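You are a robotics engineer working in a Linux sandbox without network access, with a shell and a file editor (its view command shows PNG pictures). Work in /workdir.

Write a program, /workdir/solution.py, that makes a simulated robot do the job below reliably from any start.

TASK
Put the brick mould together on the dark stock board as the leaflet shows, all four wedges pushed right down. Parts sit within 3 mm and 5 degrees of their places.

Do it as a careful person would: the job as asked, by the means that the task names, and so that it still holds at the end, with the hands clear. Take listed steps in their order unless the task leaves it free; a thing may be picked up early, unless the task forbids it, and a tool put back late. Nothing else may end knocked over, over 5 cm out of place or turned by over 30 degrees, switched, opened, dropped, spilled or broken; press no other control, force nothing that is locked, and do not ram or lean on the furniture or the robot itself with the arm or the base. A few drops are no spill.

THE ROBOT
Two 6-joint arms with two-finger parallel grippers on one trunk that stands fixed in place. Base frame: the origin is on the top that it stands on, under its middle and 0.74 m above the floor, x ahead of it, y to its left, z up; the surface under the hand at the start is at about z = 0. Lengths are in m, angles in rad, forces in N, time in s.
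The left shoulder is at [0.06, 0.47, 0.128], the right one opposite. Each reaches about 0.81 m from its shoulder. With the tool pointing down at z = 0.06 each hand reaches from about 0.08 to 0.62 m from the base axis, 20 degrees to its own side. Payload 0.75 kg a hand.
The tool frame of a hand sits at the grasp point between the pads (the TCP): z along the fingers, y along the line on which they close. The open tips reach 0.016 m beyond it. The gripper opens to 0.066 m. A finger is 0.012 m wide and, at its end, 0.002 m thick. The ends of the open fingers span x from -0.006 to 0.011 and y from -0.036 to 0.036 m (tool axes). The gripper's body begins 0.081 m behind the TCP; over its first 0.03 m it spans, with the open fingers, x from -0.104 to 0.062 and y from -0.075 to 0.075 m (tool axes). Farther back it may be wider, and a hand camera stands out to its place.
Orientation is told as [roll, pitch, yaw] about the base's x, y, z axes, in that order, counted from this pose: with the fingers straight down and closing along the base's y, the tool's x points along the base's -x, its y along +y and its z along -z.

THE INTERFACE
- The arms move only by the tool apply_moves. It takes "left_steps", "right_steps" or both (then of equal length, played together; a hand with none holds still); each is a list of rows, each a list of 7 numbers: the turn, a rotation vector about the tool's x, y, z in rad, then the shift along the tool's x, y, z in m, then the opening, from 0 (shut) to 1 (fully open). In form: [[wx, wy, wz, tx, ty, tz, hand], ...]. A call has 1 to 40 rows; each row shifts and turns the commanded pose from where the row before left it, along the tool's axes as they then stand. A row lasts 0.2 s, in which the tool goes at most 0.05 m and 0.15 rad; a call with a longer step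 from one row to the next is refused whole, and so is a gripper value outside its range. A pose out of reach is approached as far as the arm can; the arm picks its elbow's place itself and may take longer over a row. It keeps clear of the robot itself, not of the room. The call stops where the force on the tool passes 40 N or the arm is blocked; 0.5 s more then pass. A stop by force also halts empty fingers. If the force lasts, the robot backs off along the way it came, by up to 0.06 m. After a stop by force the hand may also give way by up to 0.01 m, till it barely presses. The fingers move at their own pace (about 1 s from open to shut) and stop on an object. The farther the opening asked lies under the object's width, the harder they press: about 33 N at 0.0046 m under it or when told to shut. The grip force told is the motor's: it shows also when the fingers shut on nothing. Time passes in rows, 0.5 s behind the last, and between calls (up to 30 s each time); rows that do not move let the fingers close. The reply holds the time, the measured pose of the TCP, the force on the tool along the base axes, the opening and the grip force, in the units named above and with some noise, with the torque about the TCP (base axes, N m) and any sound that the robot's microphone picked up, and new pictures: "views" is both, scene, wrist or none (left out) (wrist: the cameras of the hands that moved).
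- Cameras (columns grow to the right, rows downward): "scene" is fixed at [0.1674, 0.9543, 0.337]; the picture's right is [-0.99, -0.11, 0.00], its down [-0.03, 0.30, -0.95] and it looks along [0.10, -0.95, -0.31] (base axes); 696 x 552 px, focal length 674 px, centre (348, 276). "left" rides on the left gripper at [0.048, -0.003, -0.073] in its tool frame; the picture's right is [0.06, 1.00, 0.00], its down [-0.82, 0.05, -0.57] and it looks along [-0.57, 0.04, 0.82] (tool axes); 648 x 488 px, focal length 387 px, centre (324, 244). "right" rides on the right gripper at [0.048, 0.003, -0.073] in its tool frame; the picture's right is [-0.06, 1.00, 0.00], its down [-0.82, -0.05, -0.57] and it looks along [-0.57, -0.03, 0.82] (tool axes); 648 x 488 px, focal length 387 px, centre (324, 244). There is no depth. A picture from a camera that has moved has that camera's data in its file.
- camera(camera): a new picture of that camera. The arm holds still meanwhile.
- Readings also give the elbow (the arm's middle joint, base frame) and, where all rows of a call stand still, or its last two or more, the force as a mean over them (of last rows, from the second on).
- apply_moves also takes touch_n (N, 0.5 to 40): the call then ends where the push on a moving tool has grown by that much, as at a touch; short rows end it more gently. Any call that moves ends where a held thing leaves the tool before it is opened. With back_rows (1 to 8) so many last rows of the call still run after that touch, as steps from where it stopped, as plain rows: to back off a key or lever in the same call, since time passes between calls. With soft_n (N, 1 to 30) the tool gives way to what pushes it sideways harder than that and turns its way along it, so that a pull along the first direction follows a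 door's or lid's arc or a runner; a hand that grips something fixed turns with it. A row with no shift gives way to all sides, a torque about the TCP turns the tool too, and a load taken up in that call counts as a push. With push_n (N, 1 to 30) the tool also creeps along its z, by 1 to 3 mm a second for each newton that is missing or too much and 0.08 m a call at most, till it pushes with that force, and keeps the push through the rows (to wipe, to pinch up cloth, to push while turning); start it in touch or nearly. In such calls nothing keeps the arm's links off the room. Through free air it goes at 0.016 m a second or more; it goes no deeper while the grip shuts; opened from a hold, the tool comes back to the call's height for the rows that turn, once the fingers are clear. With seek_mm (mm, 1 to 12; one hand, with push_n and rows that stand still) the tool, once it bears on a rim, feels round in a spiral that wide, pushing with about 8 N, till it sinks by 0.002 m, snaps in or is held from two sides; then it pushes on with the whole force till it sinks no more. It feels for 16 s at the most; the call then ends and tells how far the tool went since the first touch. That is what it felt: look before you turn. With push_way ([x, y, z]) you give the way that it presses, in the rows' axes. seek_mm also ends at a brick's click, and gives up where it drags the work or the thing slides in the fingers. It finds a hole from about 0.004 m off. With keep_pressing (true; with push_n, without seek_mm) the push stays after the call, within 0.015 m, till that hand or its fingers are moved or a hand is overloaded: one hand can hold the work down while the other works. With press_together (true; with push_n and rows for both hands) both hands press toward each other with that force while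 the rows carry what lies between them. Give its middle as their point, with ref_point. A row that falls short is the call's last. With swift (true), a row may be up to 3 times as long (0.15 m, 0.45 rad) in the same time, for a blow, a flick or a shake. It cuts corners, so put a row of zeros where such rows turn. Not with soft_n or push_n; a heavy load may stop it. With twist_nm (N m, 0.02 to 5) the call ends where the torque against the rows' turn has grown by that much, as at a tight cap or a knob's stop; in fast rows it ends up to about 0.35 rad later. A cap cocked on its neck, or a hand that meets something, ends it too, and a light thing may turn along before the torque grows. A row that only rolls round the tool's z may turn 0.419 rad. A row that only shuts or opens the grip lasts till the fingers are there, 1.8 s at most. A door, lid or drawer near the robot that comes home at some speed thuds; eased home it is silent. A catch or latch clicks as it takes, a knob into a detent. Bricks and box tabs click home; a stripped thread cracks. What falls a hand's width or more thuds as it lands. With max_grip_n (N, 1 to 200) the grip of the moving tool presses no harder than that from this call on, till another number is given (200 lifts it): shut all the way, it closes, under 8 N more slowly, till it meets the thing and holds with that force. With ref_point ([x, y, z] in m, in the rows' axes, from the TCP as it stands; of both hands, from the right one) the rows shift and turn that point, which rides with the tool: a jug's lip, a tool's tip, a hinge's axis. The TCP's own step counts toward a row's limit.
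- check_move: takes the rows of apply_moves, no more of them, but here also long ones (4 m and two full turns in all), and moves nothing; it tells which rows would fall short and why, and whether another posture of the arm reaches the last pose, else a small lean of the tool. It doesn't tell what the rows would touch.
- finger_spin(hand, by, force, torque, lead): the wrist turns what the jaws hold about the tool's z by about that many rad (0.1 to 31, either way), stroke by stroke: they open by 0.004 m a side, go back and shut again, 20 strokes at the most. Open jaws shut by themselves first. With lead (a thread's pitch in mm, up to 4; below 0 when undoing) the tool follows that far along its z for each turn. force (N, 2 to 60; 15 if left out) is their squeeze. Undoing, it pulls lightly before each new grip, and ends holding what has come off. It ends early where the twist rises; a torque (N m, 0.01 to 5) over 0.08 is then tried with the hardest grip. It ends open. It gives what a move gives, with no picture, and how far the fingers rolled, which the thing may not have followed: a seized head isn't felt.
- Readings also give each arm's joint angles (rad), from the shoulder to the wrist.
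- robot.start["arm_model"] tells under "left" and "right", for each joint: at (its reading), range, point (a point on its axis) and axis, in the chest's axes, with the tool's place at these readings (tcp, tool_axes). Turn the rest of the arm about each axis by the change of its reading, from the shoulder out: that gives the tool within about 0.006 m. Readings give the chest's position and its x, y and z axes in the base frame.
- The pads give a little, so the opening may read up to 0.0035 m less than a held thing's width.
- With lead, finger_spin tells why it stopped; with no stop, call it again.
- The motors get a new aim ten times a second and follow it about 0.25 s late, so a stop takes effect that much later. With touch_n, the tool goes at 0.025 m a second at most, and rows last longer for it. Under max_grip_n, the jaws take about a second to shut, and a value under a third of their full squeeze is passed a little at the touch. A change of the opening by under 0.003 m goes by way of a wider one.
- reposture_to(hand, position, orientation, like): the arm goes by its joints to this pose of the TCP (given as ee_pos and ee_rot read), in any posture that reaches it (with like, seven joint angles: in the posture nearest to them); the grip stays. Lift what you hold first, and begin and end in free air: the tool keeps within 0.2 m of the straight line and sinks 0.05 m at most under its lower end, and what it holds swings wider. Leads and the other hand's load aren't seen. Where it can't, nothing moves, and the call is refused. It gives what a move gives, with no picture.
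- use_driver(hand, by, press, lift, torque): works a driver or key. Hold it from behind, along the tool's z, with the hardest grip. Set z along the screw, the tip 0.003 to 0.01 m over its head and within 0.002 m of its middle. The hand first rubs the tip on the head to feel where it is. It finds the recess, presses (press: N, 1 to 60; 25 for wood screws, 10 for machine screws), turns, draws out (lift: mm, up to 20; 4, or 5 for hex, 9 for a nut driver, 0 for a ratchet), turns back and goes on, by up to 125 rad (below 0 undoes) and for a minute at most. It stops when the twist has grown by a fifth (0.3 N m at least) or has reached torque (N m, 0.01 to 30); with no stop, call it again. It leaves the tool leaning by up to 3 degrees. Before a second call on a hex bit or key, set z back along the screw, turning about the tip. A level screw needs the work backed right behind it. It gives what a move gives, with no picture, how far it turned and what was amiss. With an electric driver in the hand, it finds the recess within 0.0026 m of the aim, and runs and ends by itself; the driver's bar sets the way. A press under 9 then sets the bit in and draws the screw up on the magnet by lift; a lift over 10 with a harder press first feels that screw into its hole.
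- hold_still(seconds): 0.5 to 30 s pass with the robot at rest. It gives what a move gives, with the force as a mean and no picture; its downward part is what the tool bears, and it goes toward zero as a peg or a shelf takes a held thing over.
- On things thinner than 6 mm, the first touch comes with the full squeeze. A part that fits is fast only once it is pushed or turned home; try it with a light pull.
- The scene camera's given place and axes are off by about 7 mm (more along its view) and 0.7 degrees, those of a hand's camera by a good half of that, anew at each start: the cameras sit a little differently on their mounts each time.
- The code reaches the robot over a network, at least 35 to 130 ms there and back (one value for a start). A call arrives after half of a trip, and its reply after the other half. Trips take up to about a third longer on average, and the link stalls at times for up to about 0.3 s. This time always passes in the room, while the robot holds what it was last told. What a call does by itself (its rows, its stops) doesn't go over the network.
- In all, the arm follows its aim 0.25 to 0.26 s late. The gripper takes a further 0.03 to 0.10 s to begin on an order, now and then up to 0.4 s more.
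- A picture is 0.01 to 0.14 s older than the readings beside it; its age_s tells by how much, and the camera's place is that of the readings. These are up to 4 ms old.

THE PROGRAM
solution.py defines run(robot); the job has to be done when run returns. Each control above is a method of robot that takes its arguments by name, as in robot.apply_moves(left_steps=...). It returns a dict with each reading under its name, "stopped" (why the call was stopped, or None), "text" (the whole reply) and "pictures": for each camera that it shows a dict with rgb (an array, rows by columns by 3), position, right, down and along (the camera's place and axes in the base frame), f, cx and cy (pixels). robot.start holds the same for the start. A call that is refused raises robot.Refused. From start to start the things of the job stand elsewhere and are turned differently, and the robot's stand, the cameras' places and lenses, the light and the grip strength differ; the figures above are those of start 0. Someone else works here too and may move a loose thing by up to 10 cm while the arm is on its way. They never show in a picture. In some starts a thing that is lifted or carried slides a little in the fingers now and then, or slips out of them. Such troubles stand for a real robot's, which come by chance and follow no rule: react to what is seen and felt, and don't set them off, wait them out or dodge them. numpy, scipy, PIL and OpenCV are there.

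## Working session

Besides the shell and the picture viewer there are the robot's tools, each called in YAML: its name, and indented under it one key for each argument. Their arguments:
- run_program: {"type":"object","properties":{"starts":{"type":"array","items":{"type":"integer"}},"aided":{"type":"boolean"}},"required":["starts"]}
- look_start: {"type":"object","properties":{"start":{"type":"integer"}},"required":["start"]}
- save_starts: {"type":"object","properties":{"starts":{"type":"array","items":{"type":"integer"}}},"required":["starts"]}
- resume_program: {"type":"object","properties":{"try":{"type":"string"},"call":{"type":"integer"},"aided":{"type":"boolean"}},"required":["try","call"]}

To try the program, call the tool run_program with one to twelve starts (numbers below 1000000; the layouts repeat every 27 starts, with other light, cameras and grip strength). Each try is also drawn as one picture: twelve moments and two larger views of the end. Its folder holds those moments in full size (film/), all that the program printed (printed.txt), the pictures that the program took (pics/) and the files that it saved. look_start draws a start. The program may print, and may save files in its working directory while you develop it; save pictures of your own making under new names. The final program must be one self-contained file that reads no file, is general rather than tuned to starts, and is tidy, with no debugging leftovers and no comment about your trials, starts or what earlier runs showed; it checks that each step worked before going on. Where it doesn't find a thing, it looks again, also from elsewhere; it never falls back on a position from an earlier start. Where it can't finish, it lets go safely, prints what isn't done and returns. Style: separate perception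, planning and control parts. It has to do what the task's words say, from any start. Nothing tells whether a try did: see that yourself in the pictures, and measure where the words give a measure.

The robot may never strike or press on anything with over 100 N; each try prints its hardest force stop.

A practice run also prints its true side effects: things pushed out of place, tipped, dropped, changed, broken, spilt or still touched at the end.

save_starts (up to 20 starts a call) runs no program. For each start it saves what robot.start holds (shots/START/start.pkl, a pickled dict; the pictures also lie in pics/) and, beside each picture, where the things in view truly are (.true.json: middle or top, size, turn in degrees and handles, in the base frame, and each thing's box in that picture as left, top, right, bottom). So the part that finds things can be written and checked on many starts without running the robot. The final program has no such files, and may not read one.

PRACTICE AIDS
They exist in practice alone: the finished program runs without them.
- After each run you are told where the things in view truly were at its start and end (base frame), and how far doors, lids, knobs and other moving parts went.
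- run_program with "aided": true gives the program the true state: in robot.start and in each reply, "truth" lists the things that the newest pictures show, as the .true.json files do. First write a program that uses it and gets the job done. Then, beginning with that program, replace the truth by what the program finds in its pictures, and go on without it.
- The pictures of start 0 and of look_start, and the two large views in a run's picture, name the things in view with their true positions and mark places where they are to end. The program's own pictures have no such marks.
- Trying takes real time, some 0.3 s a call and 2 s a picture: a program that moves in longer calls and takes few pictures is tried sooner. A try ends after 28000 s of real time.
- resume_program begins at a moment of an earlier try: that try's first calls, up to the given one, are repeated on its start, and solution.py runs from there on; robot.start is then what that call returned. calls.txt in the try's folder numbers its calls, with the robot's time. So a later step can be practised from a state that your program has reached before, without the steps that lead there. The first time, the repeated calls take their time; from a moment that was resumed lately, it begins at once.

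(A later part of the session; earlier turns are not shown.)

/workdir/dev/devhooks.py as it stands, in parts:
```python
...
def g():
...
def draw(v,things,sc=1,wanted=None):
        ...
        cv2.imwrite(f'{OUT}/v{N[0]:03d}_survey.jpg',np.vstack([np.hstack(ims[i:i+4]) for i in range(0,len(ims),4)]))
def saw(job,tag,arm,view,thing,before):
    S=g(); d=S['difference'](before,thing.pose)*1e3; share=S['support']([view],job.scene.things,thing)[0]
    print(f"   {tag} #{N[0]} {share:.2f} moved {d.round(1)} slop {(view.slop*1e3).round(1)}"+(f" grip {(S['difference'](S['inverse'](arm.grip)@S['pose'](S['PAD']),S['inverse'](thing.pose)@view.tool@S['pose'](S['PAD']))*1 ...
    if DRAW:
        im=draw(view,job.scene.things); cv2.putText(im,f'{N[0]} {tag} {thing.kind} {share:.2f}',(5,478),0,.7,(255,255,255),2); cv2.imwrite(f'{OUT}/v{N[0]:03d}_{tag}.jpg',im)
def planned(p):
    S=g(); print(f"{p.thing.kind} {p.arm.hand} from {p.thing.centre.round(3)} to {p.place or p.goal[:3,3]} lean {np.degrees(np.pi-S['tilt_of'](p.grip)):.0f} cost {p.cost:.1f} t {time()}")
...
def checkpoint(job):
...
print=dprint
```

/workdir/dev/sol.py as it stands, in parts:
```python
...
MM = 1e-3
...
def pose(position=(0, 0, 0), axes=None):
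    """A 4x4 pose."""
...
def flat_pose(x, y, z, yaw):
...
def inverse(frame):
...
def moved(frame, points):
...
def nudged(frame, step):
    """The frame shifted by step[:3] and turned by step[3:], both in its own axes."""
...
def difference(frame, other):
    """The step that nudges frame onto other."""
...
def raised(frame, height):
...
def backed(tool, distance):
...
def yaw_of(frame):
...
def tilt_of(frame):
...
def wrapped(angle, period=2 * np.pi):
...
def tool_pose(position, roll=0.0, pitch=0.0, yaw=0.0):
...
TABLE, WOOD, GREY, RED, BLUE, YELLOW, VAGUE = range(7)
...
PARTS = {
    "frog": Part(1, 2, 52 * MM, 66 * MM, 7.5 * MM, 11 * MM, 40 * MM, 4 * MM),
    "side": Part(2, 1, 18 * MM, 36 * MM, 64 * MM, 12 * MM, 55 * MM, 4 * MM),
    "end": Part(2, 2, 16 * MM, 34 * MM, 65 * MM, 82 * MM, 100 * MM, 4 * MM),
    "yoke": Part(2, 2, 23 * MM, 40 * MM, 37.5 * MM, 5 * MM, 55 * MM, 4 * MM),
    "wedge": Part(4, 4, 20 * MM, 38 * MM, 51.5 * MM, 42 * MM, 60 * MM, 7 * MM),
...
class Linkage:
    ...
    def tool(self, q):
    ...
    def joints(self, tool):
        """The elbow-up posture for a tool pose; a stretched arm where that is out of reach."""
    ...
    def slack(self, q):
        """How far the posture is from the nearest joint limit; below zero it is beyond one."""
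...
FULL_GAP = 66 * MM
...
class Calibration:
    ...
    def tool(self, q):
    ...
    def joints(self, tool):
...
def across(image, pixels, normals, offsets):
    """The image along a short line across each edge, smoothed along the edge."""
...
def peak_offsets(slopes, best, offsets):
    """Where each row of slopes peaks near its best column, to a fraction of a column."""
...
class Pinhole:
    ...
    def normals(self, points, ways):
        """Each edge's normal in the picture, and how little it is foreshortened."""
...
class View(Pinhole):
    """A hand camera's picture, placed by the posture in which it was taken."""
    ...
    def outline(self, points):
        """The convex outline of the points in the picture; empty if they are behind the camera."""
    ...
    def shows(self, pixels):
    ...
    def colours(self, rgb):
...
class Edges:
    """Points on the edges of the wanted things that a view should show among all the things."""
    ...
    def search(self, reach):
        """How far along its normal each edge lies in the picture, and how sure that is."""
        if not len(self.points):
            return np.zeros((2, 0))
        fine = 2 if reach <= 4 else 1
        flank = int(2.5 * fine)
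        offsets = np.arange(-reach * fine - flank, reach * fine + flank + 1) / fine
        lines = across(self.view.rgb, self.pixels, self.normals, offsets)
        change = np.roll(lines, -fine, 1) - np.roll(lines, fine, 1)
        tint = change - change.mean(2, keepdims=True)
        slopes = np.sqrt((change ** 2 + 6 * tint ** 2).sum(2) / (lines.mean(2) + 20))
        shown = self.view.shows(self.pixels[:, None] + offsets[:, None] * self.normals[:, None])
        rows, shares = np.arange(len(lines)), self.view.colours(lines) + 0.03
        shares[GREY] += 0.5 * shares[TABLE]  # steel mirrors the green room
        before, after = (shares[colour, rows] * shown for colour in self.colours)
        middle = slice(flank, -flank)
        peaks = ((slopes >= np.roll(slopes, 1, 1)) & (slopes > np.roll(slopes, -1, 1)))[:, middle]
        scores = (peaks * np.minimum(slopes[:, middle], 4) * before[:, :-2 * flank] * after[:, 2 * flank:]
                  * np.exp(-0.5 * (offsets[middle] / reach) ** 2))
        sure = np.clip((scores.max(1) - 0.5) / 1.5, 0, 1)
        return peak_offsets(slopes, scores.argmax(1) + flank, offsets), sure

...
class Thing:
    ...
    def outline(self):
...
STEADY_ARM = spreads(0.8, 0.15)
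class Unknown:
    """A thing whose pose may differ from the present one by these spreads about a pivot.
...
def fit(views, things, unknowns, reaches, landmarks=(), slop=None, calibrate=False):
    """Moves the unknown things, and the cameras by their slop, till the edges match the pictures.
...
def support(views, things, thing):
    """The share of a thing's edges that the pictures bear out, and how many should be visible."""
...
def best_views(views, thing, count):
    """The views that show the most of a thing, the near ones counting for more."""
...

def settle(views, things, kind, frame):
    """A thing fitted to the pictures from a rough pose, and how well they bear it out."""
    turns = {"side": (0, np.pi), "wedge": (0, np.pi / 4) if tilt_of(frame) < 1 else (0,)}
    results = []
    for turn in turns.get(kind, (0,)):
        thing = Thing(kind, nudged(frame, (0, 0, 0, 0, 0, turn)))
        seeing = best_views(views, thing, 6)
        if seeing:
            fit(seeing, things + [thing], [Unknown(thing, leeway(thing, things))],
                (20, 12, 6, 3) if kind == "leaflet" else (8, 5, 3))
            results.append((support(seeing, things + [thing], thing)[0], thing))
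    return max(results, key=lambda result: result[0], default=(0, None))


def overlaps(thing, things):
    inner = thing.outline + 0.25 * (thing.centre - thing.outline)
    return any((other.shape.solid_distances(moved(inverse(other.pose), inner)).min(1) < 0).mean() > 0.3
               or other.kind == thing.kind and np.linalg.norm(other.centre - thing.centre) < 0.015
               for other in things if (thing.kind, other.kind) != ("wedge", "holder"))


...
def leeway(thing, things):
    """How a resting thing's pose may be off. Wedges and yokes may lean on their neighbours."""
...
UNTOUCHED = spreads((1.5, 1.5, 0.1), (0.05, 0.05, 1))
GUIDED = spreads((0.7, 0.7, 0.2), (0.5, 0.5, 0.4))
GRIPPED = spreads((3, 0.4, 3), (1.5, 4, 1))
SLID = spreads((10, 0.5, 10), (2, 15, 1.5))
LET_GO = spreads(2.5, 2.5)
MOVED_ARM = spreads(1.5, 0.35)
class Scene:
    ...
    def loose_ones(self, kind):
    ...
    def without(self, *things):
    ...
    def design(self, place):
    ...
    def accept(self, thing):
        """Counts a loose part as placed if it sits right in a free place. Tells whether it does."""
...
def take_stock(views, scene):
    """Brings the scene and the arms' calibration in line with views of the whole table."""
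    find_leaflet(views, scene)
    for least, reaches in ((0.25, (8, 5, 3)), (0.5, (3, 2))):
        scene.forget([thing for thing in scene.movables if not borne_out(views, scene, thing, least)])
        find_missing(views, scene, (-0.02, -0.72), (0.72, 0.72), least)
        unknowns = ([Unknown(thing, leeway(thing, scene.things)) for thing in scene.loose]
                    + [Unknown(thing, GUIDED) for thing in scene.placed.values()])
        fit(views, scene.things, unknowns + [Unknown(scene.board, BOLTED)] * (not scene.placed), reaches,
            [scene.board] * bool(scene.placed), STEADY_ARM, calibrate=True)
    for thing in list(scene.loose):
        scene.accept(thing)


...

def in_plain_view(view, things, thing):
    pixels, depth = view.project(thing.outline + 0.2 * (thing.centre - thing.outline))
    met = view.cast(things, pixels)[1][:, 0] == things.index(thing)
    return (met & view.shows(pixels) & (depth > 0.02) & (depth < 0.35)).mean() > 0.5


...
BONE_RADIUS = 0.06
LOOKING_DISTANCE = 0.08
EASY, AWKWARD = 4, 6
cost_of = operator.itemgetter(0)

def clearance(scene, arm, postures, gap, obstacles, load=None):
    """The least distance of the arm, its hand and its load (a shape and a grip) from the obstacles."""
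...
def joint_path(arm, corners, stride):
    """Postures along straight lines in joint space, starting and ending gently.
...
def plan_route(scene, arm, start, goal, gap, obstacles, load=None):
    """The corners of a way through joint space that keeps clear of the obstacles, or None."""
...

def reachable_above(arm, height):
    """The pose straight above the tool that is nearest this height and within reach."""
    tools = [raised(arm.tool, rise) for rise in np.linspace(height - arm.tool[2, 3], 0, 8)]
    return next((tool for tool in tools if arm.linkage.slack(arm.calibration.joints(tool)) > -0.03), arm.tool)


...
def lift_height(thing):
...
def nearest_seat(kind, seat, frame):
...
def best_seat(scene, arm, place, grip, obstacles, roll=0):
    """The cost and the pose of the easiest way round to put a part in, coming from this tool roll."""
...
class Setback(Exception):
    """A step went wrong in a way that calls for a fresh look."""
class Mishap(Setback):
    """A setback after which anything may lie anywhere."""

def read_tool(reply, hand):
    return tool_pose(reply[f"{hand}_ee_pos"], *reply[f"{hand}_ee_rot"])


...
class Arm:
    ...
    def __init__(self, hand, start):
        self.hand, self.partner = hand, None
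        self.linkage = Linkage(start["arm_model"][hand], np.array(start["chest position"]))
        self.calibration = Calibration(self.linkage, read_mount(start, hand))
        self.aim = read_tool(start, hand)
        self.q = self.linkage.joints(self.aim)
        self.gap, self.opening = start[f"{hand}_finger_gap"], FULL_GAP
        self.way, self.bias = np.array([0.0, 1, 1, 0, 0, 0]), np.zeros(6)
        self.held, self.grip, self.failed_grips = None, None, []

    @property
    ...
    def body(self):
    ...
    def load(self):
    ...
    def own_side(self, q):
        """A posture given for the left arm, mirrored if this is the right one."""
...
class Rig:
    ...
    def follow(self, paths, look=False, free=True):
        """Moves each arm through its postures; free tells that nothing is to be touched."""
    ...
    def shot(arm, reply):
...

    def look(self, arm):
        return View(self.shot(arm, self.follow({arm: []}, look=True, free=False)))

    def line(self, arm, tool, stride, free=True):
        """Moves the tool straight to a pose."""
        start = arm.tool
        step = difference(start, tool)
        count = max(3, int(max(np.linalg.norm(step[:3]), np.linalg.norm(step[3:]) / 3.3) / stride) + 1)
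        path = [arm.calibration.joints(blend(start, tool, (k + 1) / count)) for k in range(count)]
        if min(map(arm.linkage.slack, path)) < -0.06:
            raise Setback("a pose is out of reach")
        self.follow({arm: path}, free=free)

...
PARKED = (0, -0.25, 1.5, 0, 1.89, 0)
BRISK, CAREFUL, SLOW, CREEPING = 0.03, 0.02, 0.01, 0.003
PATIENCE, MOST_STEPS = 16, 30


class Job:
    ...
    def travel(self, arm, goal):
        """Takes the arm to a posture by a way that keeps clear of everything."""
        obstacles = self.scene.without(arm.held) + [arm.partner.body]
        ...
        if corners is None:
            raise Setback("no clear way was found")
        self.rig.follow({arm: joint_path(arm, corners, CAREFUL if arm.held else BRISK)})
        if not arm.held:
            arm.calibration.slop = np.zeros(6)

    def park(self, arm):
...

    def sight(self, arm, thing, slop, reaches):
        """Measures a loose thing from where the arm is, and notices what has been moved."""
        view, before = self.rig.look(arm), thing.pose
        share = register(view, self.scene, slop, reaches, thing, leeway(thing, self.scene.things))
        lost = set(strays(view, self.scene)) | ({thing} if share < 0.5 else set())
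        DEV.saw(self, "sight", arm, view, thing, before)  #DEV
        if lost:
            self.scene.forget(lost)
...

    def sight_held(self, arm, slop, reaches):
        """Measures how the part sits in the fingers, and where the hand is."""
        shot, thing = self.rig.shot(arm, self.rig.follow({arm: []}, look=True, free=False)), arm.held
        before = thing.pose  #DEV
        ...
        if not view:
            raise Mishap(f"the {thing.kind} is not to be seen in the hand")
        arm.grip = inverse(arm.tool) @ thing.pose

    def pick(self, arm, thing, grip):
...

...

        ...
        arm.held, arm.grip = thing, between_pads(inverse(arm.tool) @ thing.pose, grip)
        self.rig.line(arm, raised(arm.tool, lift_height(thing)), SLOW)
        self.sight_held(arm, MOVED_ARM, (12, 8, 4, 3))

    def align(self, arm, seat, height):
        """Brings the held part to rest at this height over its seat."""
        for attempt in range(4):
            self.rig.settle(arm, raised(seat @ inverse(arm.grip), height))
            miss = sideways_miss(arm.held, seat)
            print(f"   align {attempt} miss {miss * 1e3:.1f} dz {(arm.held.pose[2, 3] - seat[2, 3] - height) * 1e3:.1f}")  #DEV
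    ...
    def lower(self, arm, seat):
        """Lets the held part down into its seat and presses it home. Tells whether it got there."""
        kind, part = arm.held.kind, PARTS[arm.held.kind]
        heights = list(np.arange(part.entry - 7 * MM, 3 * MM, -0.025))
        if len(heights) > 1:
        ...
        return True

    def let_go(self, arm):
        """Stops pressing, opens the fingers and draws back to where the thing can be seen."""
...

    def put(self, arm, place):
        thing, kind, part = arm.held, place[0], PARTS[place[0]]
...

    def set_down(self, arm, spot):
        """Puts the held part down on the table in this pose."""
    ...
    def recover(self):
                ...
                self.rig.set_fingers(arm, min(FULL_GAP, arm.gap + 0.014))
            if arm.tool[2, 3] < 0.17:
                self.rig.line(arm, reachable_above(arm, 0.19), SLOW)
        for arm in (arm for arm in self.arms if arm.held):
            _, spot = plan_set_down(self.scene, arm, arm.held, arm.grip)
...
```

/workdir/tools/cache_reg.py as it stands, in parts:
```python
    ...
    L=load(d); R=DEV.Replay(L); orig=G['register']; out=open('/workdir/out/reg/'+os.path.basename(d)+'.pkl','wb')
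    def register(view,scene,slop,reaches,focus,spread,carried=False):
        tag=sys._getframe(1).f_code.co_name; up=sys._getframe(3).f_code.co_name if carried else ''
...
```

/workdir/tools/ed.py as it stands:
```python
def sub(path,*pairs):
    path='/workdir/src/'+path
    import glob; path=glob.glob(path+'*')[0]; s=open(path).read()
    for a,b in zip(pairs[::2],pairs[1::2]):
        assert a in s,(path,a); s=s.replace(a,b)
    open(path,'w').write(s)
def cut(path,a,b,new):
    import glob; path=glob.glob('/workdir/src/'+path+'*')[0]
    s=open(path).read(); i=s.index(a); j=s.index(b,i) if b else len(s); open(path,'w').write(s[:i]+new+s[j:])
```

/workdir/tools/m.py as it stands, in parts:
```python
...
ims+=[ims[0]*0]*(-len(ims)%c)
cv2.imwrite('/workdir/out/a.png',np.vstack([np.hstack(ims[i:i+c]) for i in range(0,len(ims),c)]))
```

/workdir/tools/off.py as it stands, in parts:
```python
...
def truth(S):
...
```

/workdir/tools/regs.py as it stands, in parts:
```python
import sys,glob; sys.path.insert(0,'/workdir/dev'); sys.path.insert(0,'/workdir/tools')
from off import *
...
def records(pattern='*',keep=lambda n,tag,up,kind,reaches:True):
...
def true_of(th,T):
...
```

```bash
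cd /workdir; export OMP_NUM_THREADS=1 OPENBLAS_NUM_THREADS=1; cat > tools/t_err.py <<'E'
from regs import *
import collections
exec(open(sys.argv[1]).read(),vars(sol)) if len(sys.argv)>1 and sys.argv[1]!='-' else None
C=collections.defaultdict(list)
def keep(n,tag,up,kind,re): return len(re)<5 and (tag=='put' or up in('put',) and re[0]==6)
for run,n,tag,up,a,T in records(keep=keep):
    view,scene,slop,reaches,focus,spread,carried=a
    if run in('021/75',) and n>80 or run=='021/30' and n>275 or run=='021/32' and n>250: continue
    share=sol.register(*a)
    refs={'frog':[],'side':['frog'],'end':['side'],'yoke':['side'],'wedge':['yoke']}[focus.kind]
    R=[th for th in scene.placed.values() if th.kind in refs]
    if focus.kind=='wedge': R=[min(R,key=lambda t:np.linalg.norm(t.centre-focus.centre))]
    tr=[true_of(th,T) for th in R+[focus]]
    if any(t is None for t in tr) or not R: continue
    if focus.kind=='end': offs=[moved(th.pose,np.array([0,0,.041]))-t for th,t in zip(R,tr)]
    else: offs=[th.centre-t for th,t in zip(R,tr)]
    e=(focus.centre-tr[-1]-np.mean(offs,axis=0)*(1,1,0))*1e3
    q=view.tool[:3,0]; way=q[:2]/np.linalg.norm(q[:2])   # camera side
    C[focus.kind,'placed' if tag=='put' else 'held'].append((run,n,share,*e,e[:2]@way,np.degrees(np.arcsin(q[2]))))
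for k in sorted(C):
    A=np.array([r[2:] for r in C[k]]); print(k,len(A),'share %.2f'%A[:,0].mean(),'mean xyz,cam',A[:,1:5].mean(0).round(1),'sd',A[:,1:5].std(0).round(1),'max',np.abs(A[:,1:4]).max(0).round(1))
pickle.dump(dict(C),open('/workdir/out/err.pkl','wb'))
if len(sys.argv)>2:
    for r in C[tuple(sys.argv[2].split(','))]: print(r[0],r[1],np.array(r[2:]).round(1))
E
cat > out/p1.py <<'E'
def search(self, reach):
    if not len(self.points):
        return np.zeros((2, 0))
    fine = 2 if reach <= 4 else 1
    flank = int(2.5 * fine)
    offsets = np.arange(-reach * fine - flank, reach * fine + flank + 1) / fine
    lines = across(self.view.rgb, self.pixels, self.normals, offsets)
    change = np.roll(lines, -fine, 1) - np.roll(lines, fine, 1)
    tint = change - change.mean(2, keepdims=True)
    slopes = np.sqrt((change ** 2 + 6 * tint ** 2).sum(2))
    light = np.sqrt(lines.mean(2) + 20)
    shown = self.view.shows(self.pixels[:, None] + offsets[:, None] * self.normals[:, None])
    rows, shares = np.arange(len(lines)), self.view.colours(lines) + 0.03
    shares[GREY] += 0.5 * shares[TABLE]  # steel mirrors the green room
    before, after = (shares[colour, rows] * shown for colour in self.colours)
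    middle = slice(flank, -flank)
    peaks = ((slopes >= np.roll(slopes, 1, 1)) & (slopes > np.roll(slopes, -1, 1)))[:, middle]
    scores = (peaks * np.minimum((slopes/light)[:, middle], 4) * before[:, :-2 * flank] * after[:, 2 * flank:]
              * np.exp(-0.5 * (offsets[middle] / reach) ** 2))
    sure = np.clip((scores.max(1) - 0.5) / 1.5, 0, 1)
    return peak_offsets(slopes, scores.argmax(1) + flank, offsets), sure
Edges.search=search
E
cd tools; (python3 t_err.py - end,held > ../out/e0.txt & python3 t_err.py ../out/p1.py > ../out/e1.txt; wait); cat ../out/e0.txt; echo; cat ../out/e1.txt
```

```text
('end', 'held') 51 share 0.90 mean xyz,cam [ 0.1 -0.  -1.2 -1.4] sd [1.8 1.2 1.1 1.1] max [3.9 3.4 3.1]
('end', 'placed') 38 share 0.95 mean xyz,cam [-0.3 -0.1  2.8  1. ] sd [1.4 0.7 1.1 1. ] max [2.7 1.7 5.4]
('side', 'held') 33 share 0.91 mean xyz,cam [ 0.  -0.1 -0.2  0.3] sd [0.5 1.2 0.5 1.1] max [1.1 3.3 1.2]
('side', 'placed') 29 share 0.94 mean xyz,cam [-0.   0.2  1.9  2. ] sd [0.5 2.3 0.9 1.2] max [1.2 6.  4.7]
('wedge', 'held') 44 share 0.90 mean xyz,cam [-0.1 -0.  -0.4  0. ] sd [0.6 0.4 1.  0.6] max [1.5 1.  2.3]
('wedge', 'placed') 44 share 0.83 mean xyz,cam [0.  0.1 0.6 0.4] sd [0.6 0.8 0.8 0.7] max [1.2 1.9 2.4]
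('yoke', 'held') 22 share 0.92 mean xyz,cam [ 0.7  0.2 -1.5 -1.1] sd [1.2 0.5 0.5 0.8] max [2.2 1.1 2.3]
('yoke', 'placed') 22 share 0.94 mean xyz,cam [-0.1 -0.  -1.9 -0.2] sd [0.7 0.6 0.9 0.7] max [1.4 1.2 3.8]
019/27 126 [ 1.  -0.3  0.6 -1.9 -0.3 10.5]
019/27 155 [ 0.9 -1.5  0.6 -1.4 -1.5 -0.4]
020/42 94 [ 0.8  1.7  0.5 -1.9 -1.7  0.2]
020/42 120 [ 1.   1.2  0.2 -0.8 -1.2 -0.1]
020/43 166 [ 0.8  1.2  0.7 -0.8 -1.2 -0.2]
020/43 191 [ 0.9 -0.5 -0.6 -1.7 -0.5 26.1]
020/44 94 [ 0.8  3.6  0.3 -0.6 -3.6 -0.4]
020/44 121 [ 0.9 -3.9 -0.9 -1.4 -3.8 -1.3]
020/53 95 [ 0.9 -3.4  2.  -1.5 -3.4 -1.2]
020/53 119 [ 0.8  1.6  2.1 -1.1 -1.6 -0.4]
020/64 110 [ 0.8  0.9 -1.8 -1.2 -0.9 -0.4]
020/64 137 [ 1.  -0.7 -0.4 -2.5 -0.7  9. ]
021/30 113 [ 0.9  1.  -3.3  0.5 -1.  -0.3]
021/30 121 [ 0.9  1.1 -3.4  0.4 -1.  -7.3]
021/30 147 [ 1.   0.1  0.4 -2.6  0.1  9.9]
021/30 174 [ 0.9 -0.8 -0.2 -3.1 -0.8 18. ]
021/30 201 [ 0.9  0.9 -0.7 -2.9  0.9 24.6]
021/30 226 [  0.9   0.4  -0.5   0.9  -0.4 -19.9]
021/30 253 [ 0.9 -3.  -0.6 -2.9 -2.9 29.8]
021/30 261 [ 0.9 -3.7 -0.4 -2.7 -3.7 26. ]
021/30 267 [ 0.7 -3.1 -1.1 -2.7 -3.1 21.4]
021/32 153 [ 0.9  2.8  0.2 -1.4 -2.7 -0.9]
021/32 179 [ 0.9  0.9  1.9 -1.  -0.9 -0.5]
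021/32 205 [ 1.  -1.8  2.  -2.3 -1.9  8.2]
021/32 212 [ 0.9 -2.6  1.6 -1.2 -2.6  2.2]
021/32 218 [ 0.9 -2.3  2.3 -0.3 -2.4 -3.8]
021/32 242 [ 0.9 -1.5  1.4  0.2 -1.6 -2.7]
021/34 175 [ 0.9  2.7  0.1 -2.  -2.7 -0.6]
021/34 180 [ 0.8  2.9 -0.3 -2.5 -2.8  2.8]
021/34 187 [ 0.9  2.5 -0.8 -1.6 -2.5  6.7]
021/34 196 [ 0.9  1.7 -1.2 -2.1 -1.7 10. ]
021/34 234 [ 0.9  1.5 -0.1 -1.5 -1.5  8.5]
021/34 258 [ 0.9  1.9  1.1  0.3 -1.9 -9.9]
021/34 283 [ 1.  -0.9 -0.4 -1.5 -0.9  6.8]
021/34 308 [ 0.9 -1.5 -0.3 -0.4 -1.5 -3.7]
021/34 332 [ 0.9 -0.2 -0.7 -2.7 -0.3 18. ]
021/34 357 [ 0.9  0.4 -0.5 -1.3  0.5 34.6]
021/38 109 [ 0.8  1.2 -1.2 -0.6 -1.2 -0.3]
021/38 134 [ 0.9  0.   0.5 -1.3  0.  30.6]
021/46 121 [ 0.8  0.9 -0.4 -1.1 -0.9  0.4]
021/46 146 [ 1.  -1.2  0.8 -2.2 -1.2  9.7]
021/56 104 [ 0.9  2.5  0.6 -0.7 -2.5  0.1]
021/56 112 [ 0.9  1.2  0.3 -1.  -1.2 -5.9]
021/56 152 [ 0.8  0.9  0.1 -0.3 -0.9 -0.5]
021/56 179 [ 0.9 -0.9  0.2 -1.  -0.9  7.6]
021/56 206 [ 1.  -0.6  0.4 -0.6 -0.6 -2.9]
021/56 233 [  0.9   1.3   0.8   1.   -1.3 -10. ]
021/56 241 [ 0.9  1.5  0.1  0.7 -1.5 -8.2]
021/56 265 [  0.9  -1.   -0.7   0.7  -1.  -11.6]
021/74 90 [ 0.9  0.5 -2.3 -1.4 -0.5  9.8]
021/74 117 [ 0.9  0.2  0.1 -2.1  0.2 19.5]

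('end', 'held') 51 share 0.89 mean xyz,cam [-0.2 -0.  -1.  -1.3] sd [1.7 1.2 1.2 1.1] max [4.1 3.7 3.7]
('end', 'placed') 38 share 0.94 mean xyz,cam [-0.3 -0.   1.3  0.1] sd [1.  0.6 0.9 1. ] max [2.6 1.6 2.9]
('side', 'held') 33 share 0.91 mean xyz,cam [ 0.1  0.  -0.5  0.2] sd [0.5 0.9 0.5 0.9] max [1.2 2.1 2. ]
('side', 'placed') 29 share 0.94 mean xyz,cam [0.  0.1 0.4 1. ] sd [0.5 1.4 0.8 1. ] max [1.2 4.1 1.9]
('wedge', 'held') 44 share 0.89 mean xyz,cam [-0.1  0.  -0.3  0.1] sd [0.6 0.4 0.9 0.5] max [1.5 1.  2.3]
('wedge', 'placed') 44 share 0.82 mean xyz,cam [0.1 0.  0.  0.2] sd [0.6 0.6 0.8 0.7] max [1.4 1.4 1.7]
('yoke', 'held') 22 share 0.92 mean xyz,cam [ 0.6  0.2 -1.3 -1. ] sd [1.1 0.5 0.4 0.7] max [2.  1.2 2. ]
('yoke', 'placed') 22 share 0.92 mean xyz,cam [ 0.1  0.  -2.5 -0.4] sd [0.7 0.6 0.6 0.6] max [1.4 1.3 4.2]
```

```bash
cd /workdir; export OMP_NUM_THREADS=1 OPENBLAS_NUM_THREADS=1; python3 - <<'E'
import sys; sys.path.insert(0,'/workdir/tools')
from ed import *
sub('m3b',"""        slopes = np.sqrt((change ** 2 + 6 * tint ** 2).sum(2) / (lines.mean(2) + 20))
""","""        slopes = np.sqrt((change ** 2 + 6 * tint ** 2).sum(2))
        contrasts = np.minimum(slopes / np.sqrt(lines.mean(2) + 20), 4)
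""","""        scores = (peaks * np.minimum(slopes[:, middle], 4) * before""","""        scores = (peaks * contrasts[:, middle] * before""")
E
python3 tools/build.py; cat > tools/t_show.py <<'E'
from regs import *
ims=[]
for a in sys.argv[1:]:
    run,call=a.split(':')
    for run,n,tag,up,a,T in records(run.replace('/','_start'),lambda n,tag,up,kind,re:n==int(call) and len(re)<5):
        s=sol.register(*a); im=devhooks.draw(a[0],a[1].things,1.2); cv2.putText(im,f'{run} {n} {s:.2f}',(5,575),0,.7,(255,255,255),2); ims.append(im)
ims+=[ims[0]*0]*(len(ims)%2)
cv2.imwrite('/workdir/out/a.png',np.vstack([np.hstack(ims[i:i+2]) for i in range(0,len(ims),2)]))
E
cd tools; python3 t_show.py 020/44:94 020/44:121 021/30:253 021/30:113
```

```text
1844 lines
```

View /workdir/out/a.png

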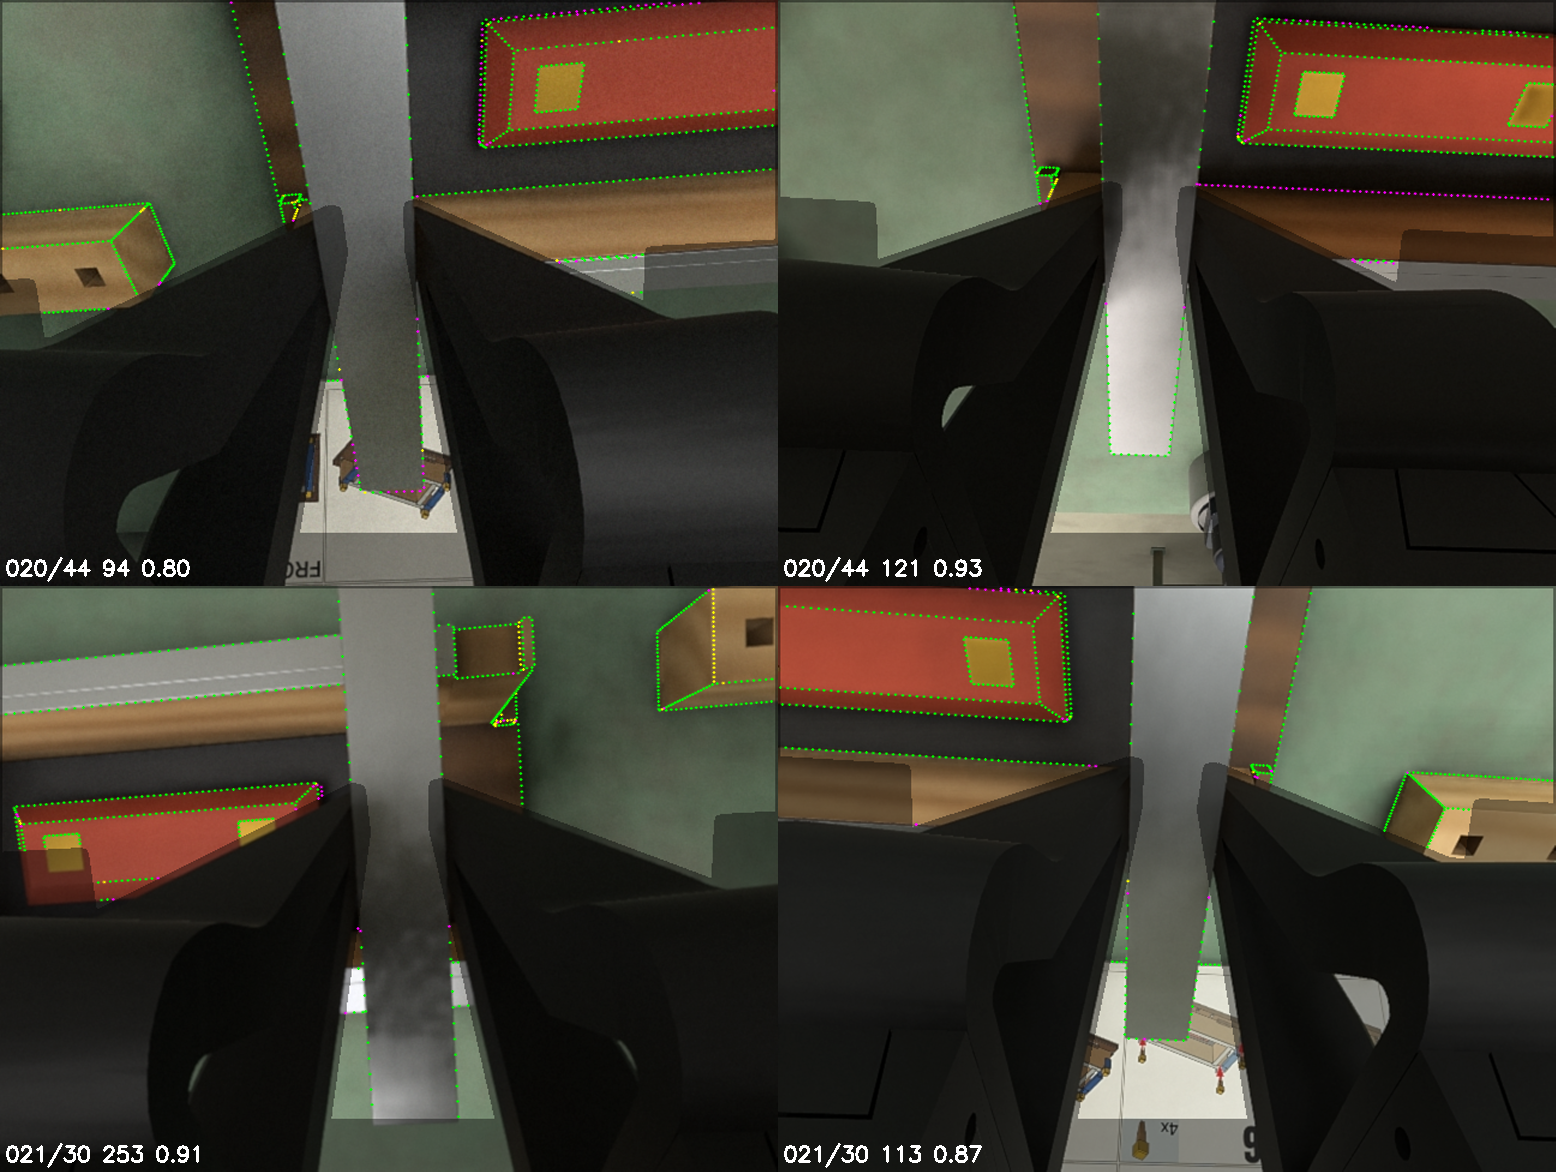

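```bash
cd /workdir; export OMP_NUM_THREADS=1 OPENBLAS_NUM_THREADS=1; python3 - <<'E'
import sys,glob,pickle; sys.path.insert(0,'/workdir/tools')
from off import *
for d in sorted(glob.glob('/workdir/runs/02[01]_*')):
    st=pickle.load(open(d+'/log.pkl','rb'))[2]; p=st['pictures']['scene']
    print(d[-11:],np.array(p['position']),np.array(p['along']),round(p['f']),p['rgb'].shape)
E
ls runs/021_start38/film | head -20
```

```text
020_start42 [ 0.061 -0.364  1.074] [ 0.151  0.298 -0.943] 645 (552, 696, 3)
020_start43 [0.086 0.216 1.177] [ 0.133 -0.246 -0.96 ] 565 (552, 696, 3)
020_start44 [-0.073  1.211  0.657] [ 0.263 -0.868 -0.421] 758 (552, 696, 3)
020_start46 [-0.496  1.527  0.799] [ 0.483 -0.799 -0.359] 758 (552, 696, 3)
020_start53 [-0.164 -0.072  1.449] [ 0.331  0.032 -0.943] 758 (552, 696, 3)
020_start56 [-0.41   0.608  0.403] [ 0.685 -0.668 -0.29 ] 621 (552, 696, 3)
020_start64 [-0.402 -0.583  0.496] [ 0.705  0.602 -0.374] 561 (552, 696, 3)
020_start75 [-0.025  0.86   0.393] [ 0.239 -0.93  -0.277] 757 (552, 696, 3)
021_start30 [0.058 0.955 0.535] [ 0.264 -0.849 -0.458] 569 (552, 696, 3)
021_start32 [-0.03   0.899  0.527] [ 0.243 -0.841 -0.483] 642 (552, 696, 3)
021_start34 [-0.055  0.881  0.362] [ 0.349 -0.911 -0.221] 583 (552, 696, 3)
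021_start38 [-0.393  0.7    0.559] [ 0.626 -0.619 -0.475] 649 (552, 696, 3)
021_start46 [-0.496  1.527  0.799] [ 0.483 -0.799 -0.359] 758 (552, 696, 3)
021_start56 [-0.41   0.608  0.403] [ 0.685 -0.668 -0.29 ] 621 (552, 696, 3)
021_start74 [-0.222  0.911  0.548] [ 0.501 -0.715 -0.487] 616 (552, 696, 3)
021_start75 [-0.025  0.86   0.393] [ 0.239 -0.93  -0.277] 757 (552, 696, 3)
00_0s.png
01_30s.png
02_77s.png
03_105s.png
04_135s.png
05_179s.png
06_229s.png
07_287s.png
08_362s.png
09_456s.png
10_568s.png
11_692s.png
```

```bash
cd /workdir; export OMP_NUM_THREADS=1 OPENBLAS_NUM_THREADS=1; cp -r src out/src_021; python3 - <<'E'
import sys; sys.path.insert(0,'/workdir/tools')
from ed import *
# perception
cut('m3d','def settle(','def overlaps(','''def look_alikes(kind, frame):
    """A pose, and those that are easily mistaken for it."""
    if kind == "side":
        return [frame @ flat_pose(x, 0, 0, turn) for x in (0, -0.015, 0.015) for turn in (0, np.pi)]
    return [frame] + [frame @ flat_pose(0, 0, 0, np.pi / 4)] * bool(kind == "wedge" and tilt_of(frame) < 1)


def settle(views, things, kind, frame):
    """How well the pictures bear out a thing that is fitted from a rough pose, and that thing."""
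    results = []
    for thing in (Thing(kind, start) for start in look_alikes(kind, frame)):
        seeing = best_views(views, thing, 6)
        if seeing:
            fit(seeing, things + [thing], [Unknown(thing, leeway(thing, things))],
                (20, 12, 6, 3) if kind == "leaflet" else (8, 5, 3))
            results.append((support(seeing, things + [thing], thing)[0], thing))
    return max(results, key=lambda result: result[0], default=(0, Thing(kind, frame)))


''')
sub('m3e','''    for thing in list(scene.loose):
        scene.accept(thing)
''','''    for side in scene.loose_ones("side"):
        side.pose = settle(views, scene.without(side), "side", side.pose)[1].pose
    for thing in list(scene.loose):
        scene.accept(thing)
''')
cut('m3e','def register(','def in_plain_view(','''def register(views, scene, slop, reaches, focus, spread, carried=False):
    """Fits the cameras to all that they show, and the thing in focus with more leeway.

    A carried thing is in the hand of the first view. Returns the share of its edges that is borne out.
    """
    others = [thing for thing in scene.movables if thing is not focus and best_views(views, thing, 1)]
    unknowns = [Unknown(thing, UNTOUCHED if thing in scene.loose else GUIDED) for thing in others]
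    fit(views, scene.things, unknowns + [Unknown(focus, spread, views[0] if carried else None)], reaches,
        [scene.board], slop)
    for view in views:
        view.calibration.slop = view.slop
    return support(views, scene.things, focus)[0]


def find_in_hand(shots, scene, thing, slop, reaches):
    """Fits the held thing, more widely if it has slid. Returns the views if they bear it out."""
    expected, best = thing.pose, (0.4, [], thing.pose)
    for spread, searches in ((GRIPPED, reaches), (SLID, (60, 40, 25, 15, 8, 4, 3))):
        views, thing.pose = [View(shot) for shot in shots], expected
        share = register(views, scene, slop, searches, thing, spread, carried=True)
        best = max(best, (share, views, thing.pose), key=lambda option: option[0])
        if share > 0.7:
            break
    _, views, thing.pose = best
    for view in views:
        view.calibration.slop = view.slop
    return views


''')
# planning
sub('m4','''def reachable_above(''','''def plan_lookout(scene, arm, point, obstacles):
    """A posture in which the arm's camera sees a point aslant from the arm's own side, or None."""
    inwards = -np.sign(arm.linkage.shoulder[1])
    for swing, distance in itertools.product((0, 0.3, -0.3, 0.6), (0.38, 0.44, 0.32, 0.5)):
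        tool = tool_pose(point, pitch=-0.7, yaw=inwards * (np.pi / 2 - swing))
        q = arm.calibration.joints(tool @ pose(-distance * CLEAR_SIGHT - arm.calibration.mount[:3, 3]))
        if arm.linkage.slack(q) > 0.1 and clearance(scene, arm, [q], FULL_GAP, obstacles) > 0.04:
            return q
    return None


def reachable_above(''','''LOOKING_DISTANCE = 0.08
''','''LOOKING_DISTANCE = 0.08
CLEAR_SIGHT = np.array([-0.34, 0, 0.94])  # from the camera past the fingertips, in the tool's axes
''')
# control
sub('m5','''        self.held, self.grip, self.failed_grips = None, None, []
''','''        self.held, self.grip, self.failed_grips, self.watching = None, None, [], False
''','''    def look(self, arm):
        return View(self.shot(arm, self.follow({arm: []}, look=True, free=False)))
''','''    def look(self, arm):
        """A shot from this hand, and one from the other if that is watching."""
        arms = [arm] + [arm.partner] * arm.partner.watching
        reply = self.follow({each: [] for each in arms}, look=True, free=False)
        return [self.shot(each, reply) for each in arms]
''','''        if min(map(arm.linkage.slack, path)) < -0.06:''','''        if min(map(arm.linkage.slack, path)) < min(0, arm.linkage.slack(arm.q)) - 0.06:''')
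# job
sub('m6','''        self.rig.follow({arm: joint_path(arm, corners, CAREFUL if arm.held else BRISK)})
''','''        arm.watching = False
        self.rig.follow({arm: joint_path(arm, corners, CAREFUL if arm.held else BRISK)})
''','''    def sight(self, arm, thing, slop, reaches):
        """Measures a loose thing from where the arm is, and notices what has been moved."""
        view, before = self.rig.look(arm), thing.pose
        share = register(view, self.scene, slop, reaches, thing, leeway(thing, self.scene.things))
''','''    def watch(self, arm, seat):
        """Takes an arm to where it sees the other's part from the side, which that hand's camera can't."""
        worker = arm.partner
        tool = seat @ inverse(worker.grip)
        hands = [Thing("hand", frame, worker.body.shape)
                 for frame in (worker.tool, tool, backed(tool, LOOKING_DISTANCE))]
        posture = plan_lookout(self.scene, arm, (seat[:3, 3] + worker.held.centre) / 2, self.scene.things + hands)
        print("   lookout", posture)  #DEV
        if posture is not None:
            arm.opening = FULL_GAP
            with contextlib.suppress(NoWay):
                self.travel(arm, posture)
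                arm.watching = True

    def sight(self, arm, thing, slop, reaches):
        """Measures a loose thing from where the arm is, and notices what has been moved."""
        view, before = View(self.rig.look(arm)[0]), thing.pose
        share = register([view], self.scene, slop, reaches, thing, leeway(thing, self.scene.things))
''','''DEV.saw(self, "sight", arm, view, thing, before)''','''DEV.saw(self, "sight", arm, [view], thing, before)''',
'''raise Setback("no clear way was found")''','''raise NoWay("no clear way was found")''')
cut('m6','''        shot, thing = self.rig.shot(arm, self.rig.follow({arm: []}''','''            raise Mishap(f"the {thing.kind} is not to be seen in the hand")''','''        shots, thing = self.rig.look(arm), arm.held
        before = thing.pose  #DEV
        views = find_in_hand(shots, self.scene, thing, slop, reaches)
        DEV.saw(self, "held", arm, views or [View(shot) for shot in shots], thing, before)  #DEV
        if not views:
''')
sub('m5','''def read_tool(''','''class NoWay(Setback):
    """A setback in which nothing has moved."""


def read_tool(''')
cut('m6','''    def put(self, arm, place):''','''    def set_down(''','''    def offer(self, arm, place):
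        """Brings the held part over its place, just clear of its guides, and returns its seat."""
        thing, part = arm.held, PARTS[place[0]]
        cost, seat = best_seat(self.scene, arm, place, arm.grip, self.scene.without(thing), arm.q[5])
        if cost == np.inf:
            raise Setback(f"the {thing.kind} cannot be put in as it is held")
        self.travel(arm, arm.calibration.joints(raised(seat @ inverse(arm.grip), part.hover)))
        if not arm.partner.watching:
            self.watch(arm.partner, seat)
        self.sight_held(arm, MOVED_ARM, (12, 8, 4, 3))
        DEV.checkpoint(self)  #DEV
        seat = nearest_seat(thing.kind, self.scene.seat(place), thing.pose)
        self.rig.line(arm, raised(seat @ inverse(arm.grip), part.entry + 12 * MM), SLOW)
        self.sight_held(arm, STEADY_ARM, (6, 4, 3))
        seat = nearest_seat(thing.kind, self.scene.seat(place), thing.pose)
        self.align(arm, seat, part.entry + 8 * MM)
        return seat

    def put(self, arm, place):
        thing, kind = arm.held, place[0]
        for _ in range(4):
            seat = self.offer(arm, place)
            if self.lower(arm, seat):
                break
            self.lift(arm)
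        else:
            raise Setback(f"the {kind} will not go in")
        self.let_go(arm)
        thing.pose = seat
        views = [View(shot) for shot in self.rig.look(arm)]
        share = register(views, self.scene, MOVED_ARM, (8, 4, 3), thing, LET_GO)
        DEV.saw(self, "placed", arm, views, thing, seat)  #DEV
        if share < 0.4 or not self.scene.accept(thing):
            raise Mishap(f"the {kind} does not look right in its place")

''')
sub('m6','''        self.rig.line(arm, raised(arm.tool, lift_height(thing)), SLOW)
        self.sight_held(arm, MOVED_ARM, (12, 8, 4, 3))
''','''        self.rig.line(arm, raised(arm.tool, lift_height(thing)), SLOW)
        self.sight_held(arm, MOVED_ARM, (12, 8, 4, 3))

    def lift(self, arm):
        """Raises the held part clear of the mould, and measures it anew."""
        self.rig.line(arm, reachable_above(arm, max(0.01, CLEAR_HEIGHT - arm.held.outline[:, 2].min())), SLOW)
        self.sight_held(arm, MOVED_ARM, (12, 8, 4, 3))
''','''PATIENCE, MOST_STEPS = 16, 30
''','''PATIENCE, MOST_STEPS = 16, 30
CLEAR_HEIGHT = 0.125
''','''np.arange(part.entry - 7 * MM, 3 * MM, -0.025))''','''np.arange(part.entry - 7 * MM, 3 * MM, -0.014))''',
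'''            if arm.tool[2, 3] < 0.17:
                self.rig.line(arm, reachable_above(arm, 0.19), SLOW)
''','''            rise = max(0.19 - arm.tool[2, 3], CLEAR_HEIGHT - arm.held.outline[:, 2].min() if arm.held else 0)
            if rise > 0.01:
                self.rig.line(arm, reachable_above(arm, rise), SLOW)
        for arm in (arm for arm in self.arms if arm.watching):
            self.park(arm)
''','''        self.sight_held(arm, MOVED_ARM, (12, 8, 4, 3))
        self.rig.line(arm, raised(spot @ inverse(arm.grip), 15 * MM), SLOW)
''','''        with contextlib.suppress(Mishap):
            self.sight_held(arm, MOVED_ARM, (12, 8, 4, 3))
        self.rig.line(arm, raised(spot @ inverse(arm.grip), 15 * MM), SLOW)
''')
cut('m4','def reachable_above(','    return next((tool for tool in tools','''def reachable_above(arm, rise):
    """The pose straight above the tool that is within reach and nearest to lying so much higher."""
    tools = [raised(arm.tool, part) for part in np.linspace(rise, 0, 8)]
''')
s=open('/workdir/dev/devhooks.py').read()
i=s.index('def saw('); j=s.index('def planned(')
s=s[:i]+'''def saw(job,tag,arm,views,thing,before):
    if not isinstance(views,list): views=[views]
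    S=g(); d=S['difference'](before,thing.pose)*1e3; view=views[0]; shares=[S['support']([v],job.scene.things,thing)[0] for v in views]
    print(f"   {tag} #{N[0]} {'/'.join(f'{s:.2f}' for s in shares)} moved {d.round(1)} slop {np.concatenate([v.slop*1e3 for v in views]).round(1)}"+(f" grip {(S['difference'](S['inverse'](arm.grip)@S['pose'](S['PAD']),S['inverse'](thing.pose)@view.tool@S['pose'](S['PAD']))*1e3).round(1)}" if tag=='held' else ''))
    if DRAW:
        im=np.hstack([draw(v,job.scene.things) for v in views]); cv2.putText(im,f'{N[0]} {tag} {thing.kind} {shares[0]:.2f}',(5,478),0,.7,(255,255,255),2); cv2.imwrite(f'{OUT}/v{N[0]:03d}_{tag}.jpg',im)
'''+s[j:]
open('/workdir/dev/devhooks.py','w').write(s)
E
python3 tools/build.py dev; cat > tools/t_turn3.py <<'E'
import sys,glob,pickle; sys.path.insert(0,'/workdir/tools')
from off import *
import devhooks as DEV
for f in sorted(glob.glob('/workdir/out/sv/*.pkl')):
    job,views=pickle.load(open(f,'rb')); sc=job.scene
    for v in views: v.rgb=v.rgb.astype(np.float32)
    S=int(f.split('start')[1][:-4]); T=[t for t in truth(S) if t['name']=='mould side']; out=[]
    for th in sc.loose_ones('side'):
        p=th.pose; th.pose=settle(views,sc.without(th),'side',p)[1].pose
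        t=min(T,key=lambda t:np.linalg.norm(th.centre-t['centre']))
        ok=abs(wrapped(yaw_of(th.pose)-np.radians(t['yaw']+180)))<1
        r=[]; d=difference(p,th.pose); p=th.pose
        for turn in (0,np.pi):
            th.pose=nudged(p,(0,0,0,0,0,turn)); r.append(support(best_views(views,th,6),sc.things,th))
        th.pose=p
        out.append(f"{'ok ' if ok else 'BAD'} {r[0][0]:.2f}/{r[1][0]:.2f} d {d[0]*1e3:.1f}")
    print(f[-15:-4],out)
    for arm in job.arms:
        for place in [(k,n) for k in PARTS for n in range(PARTS[k].count)]:
            q=plan_lookout(sc,arm,sc.design(place)[:3,3]+(0,0,.06),sc.things)
            if q is None or plan_route(sc,arm,arm.own_side(PARKED),q,FULL_GAP,sc.things) is None: print('   no lookout',arm.hand,place,q)
E
time python3 tools/t_turn3.py
```

```text
1905 lines
019_start27 ['ok  0.93/0.82 d 0.0', 'ok  0.96/0.84 d -0.1']
019_start29 ['ok  0.87/0.86 d 0.1', 'ok  0.95/0.83 d -0.0']
019_start35 ['ok  0.95/0.85 d 0.0', 'ok  0.94/0.84 d 0.1']
019_start37 ['ok  0.96/0.84 d 0.0', 'ok  0.94/0.83 d 0.0']
019_start41 ['ok  0.96/0.86 d -0.0', 'ok  0.92/0.84 d 0.0']
019_start43 ['ok  0.92/0.82 d 0.0', 'ok  0.97/0.87 d 0.0']
019_start47 ['ok  0.95/0.84 d 0.1', 'ok  0.95/0.85 d -16.4']
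019_start48 ['ok  0.91/0.77 d 0.0', 'ok  0.96/0.84 d 0.1']
020_start42 ['ok  0.93/0.80 d -0.1', 'ok  0.96/0.84 d 0.0']
020_start43 ['ok  0.90/0.81 d 0.0', 'ok  0.97/0.87 d 0.0']
020_start44 ['ok  0.96/0.86 d -0.0', 'ok  0.87/0.80 d 0.1']
020_start46 ['ok  0.94/0.83 d 0.1', 'ok  0.96/0.86 d -0.1']
020_start53 ['ok  0.91/0.81 d -0.0', 'ok  0.96/0.85 d -0.0']
020_start56 ['ok  0.94/0.85 d 0.0', 'ok  0.85/0.75 d -0.0']
020_start64 ['ok  0.95/0.84 d 0.0', 'ok  0.93/0.81 d 0.0']
020_start75 ['ok  0.89/0.79 d 0.0', 'ok  0.96/0.85 d 0.1']
021_start30 ['ok  0.94/0.83 d -0.1', 'ok  0.96/0.84 d 0.0']
021_start32 ['BAD 0.73/0.82 d 0.0', 'ok  0.93/0.83 d -0.1']
021_start34 ['ok  0.89/0.77 d -0.1', 'ok  0.96/0.86 d 0.1']
021_start38 ['ok  0.95/0.85 d -0.0', 'ok  0.95/0.84 d -0.0']
021_start46 ['ok  0.93/0.82 d 0.1', 'ok  0.96/0.86 d -0.1']
021_start56 ['ok  0.94/0.85 d 0.1', 'ok  0.85/0.76 d 0.0']
021_start74 ['ok  0.97/0.87 d 0.0', 'ok  0.95/0.83 d -0.1']
021_start75 ['ok  0.89/0.79 d 0.0', 'ok  0.96/0.85 d -0.1']
real	3m56.089s
user	3m51.841s
sys	0m3.953s
```

```bash
cd /workdir; export OMP_NUM_THREADS=1 OPENBLAS_NUM_THREADS=1; cat > tools/t_turn4.py <<'E'
import sys,glob,pickle; sys.path.insert(0,'/workdir/tools')
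from off import *
import devhooks as DEV
ims=[]
for f in ('019_start29','021_start32'):
    job,views=pickle.load(open(f'/workdir/out/sv/{f}.pkl','rb')); sc=job.scene
    for v in views: v.rgb=v.rgb.astype(np.float32)
    th=sc.loose_ones('side')[0]; p=th.pose; print(th.centre)
    for v in best_views(views,th,14):
        r=[]
        for turn in (0,np.pi):
            th.pose=nudged(p,(0,0,0,0,0,turn)); r+=support([v],sc.things,th)
        th.pose=p; print(views.index(v),np.array(r))
    ims+=[DEV.draw(v,sc.things,.8,[th]) for v in best_views(views,th,3)]
cv2.imwrite('/workdir/out/a.png',np.vstack([np.hstack(ims[:3]),np.hstack(ims[3:])]))
E
python3 tools/t_turn4.py
```

```text
[0.309 0.204 0.041]
3 [  0.963 150.129   0.87  141.848]
1 [  0.961 179.752   0.873 173.116]
6 [  0.932 122.693   0.816 129.28 ]
7 [  0.929 164.335   0.84  159.541]
4 [  0.939 135.193   0.875 138.598]
2 [  0.413 140.195   0.398 139.777]
0 [  0.838 142.157   0.738 137.766]
10 [ 0.925 48.324  0.798 51.995]
5 [ 0.866 32.943  0.837 30.812]
8 [ 0.798 19.379  0.505 27.902]
[0.308 0.196 0.041]
0 [  0.882 260.508   0.75  271.317]
3 [  0.912 147.154   0.831 139.218]
6 [  0.946 121.153   0.847 127.829]
1 [  0.953 159.663   0.86  153.041]
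2 [  0.33  179.984   0.272 177.429]
4 [  0.941 107.479   0.863 109.916]
7 [  0.946 151.352   0.863 146.555]
5 [ 0.812 27.058  0.729 25.278]
8 [0.718 7.654 0.681 7.99 ]
```

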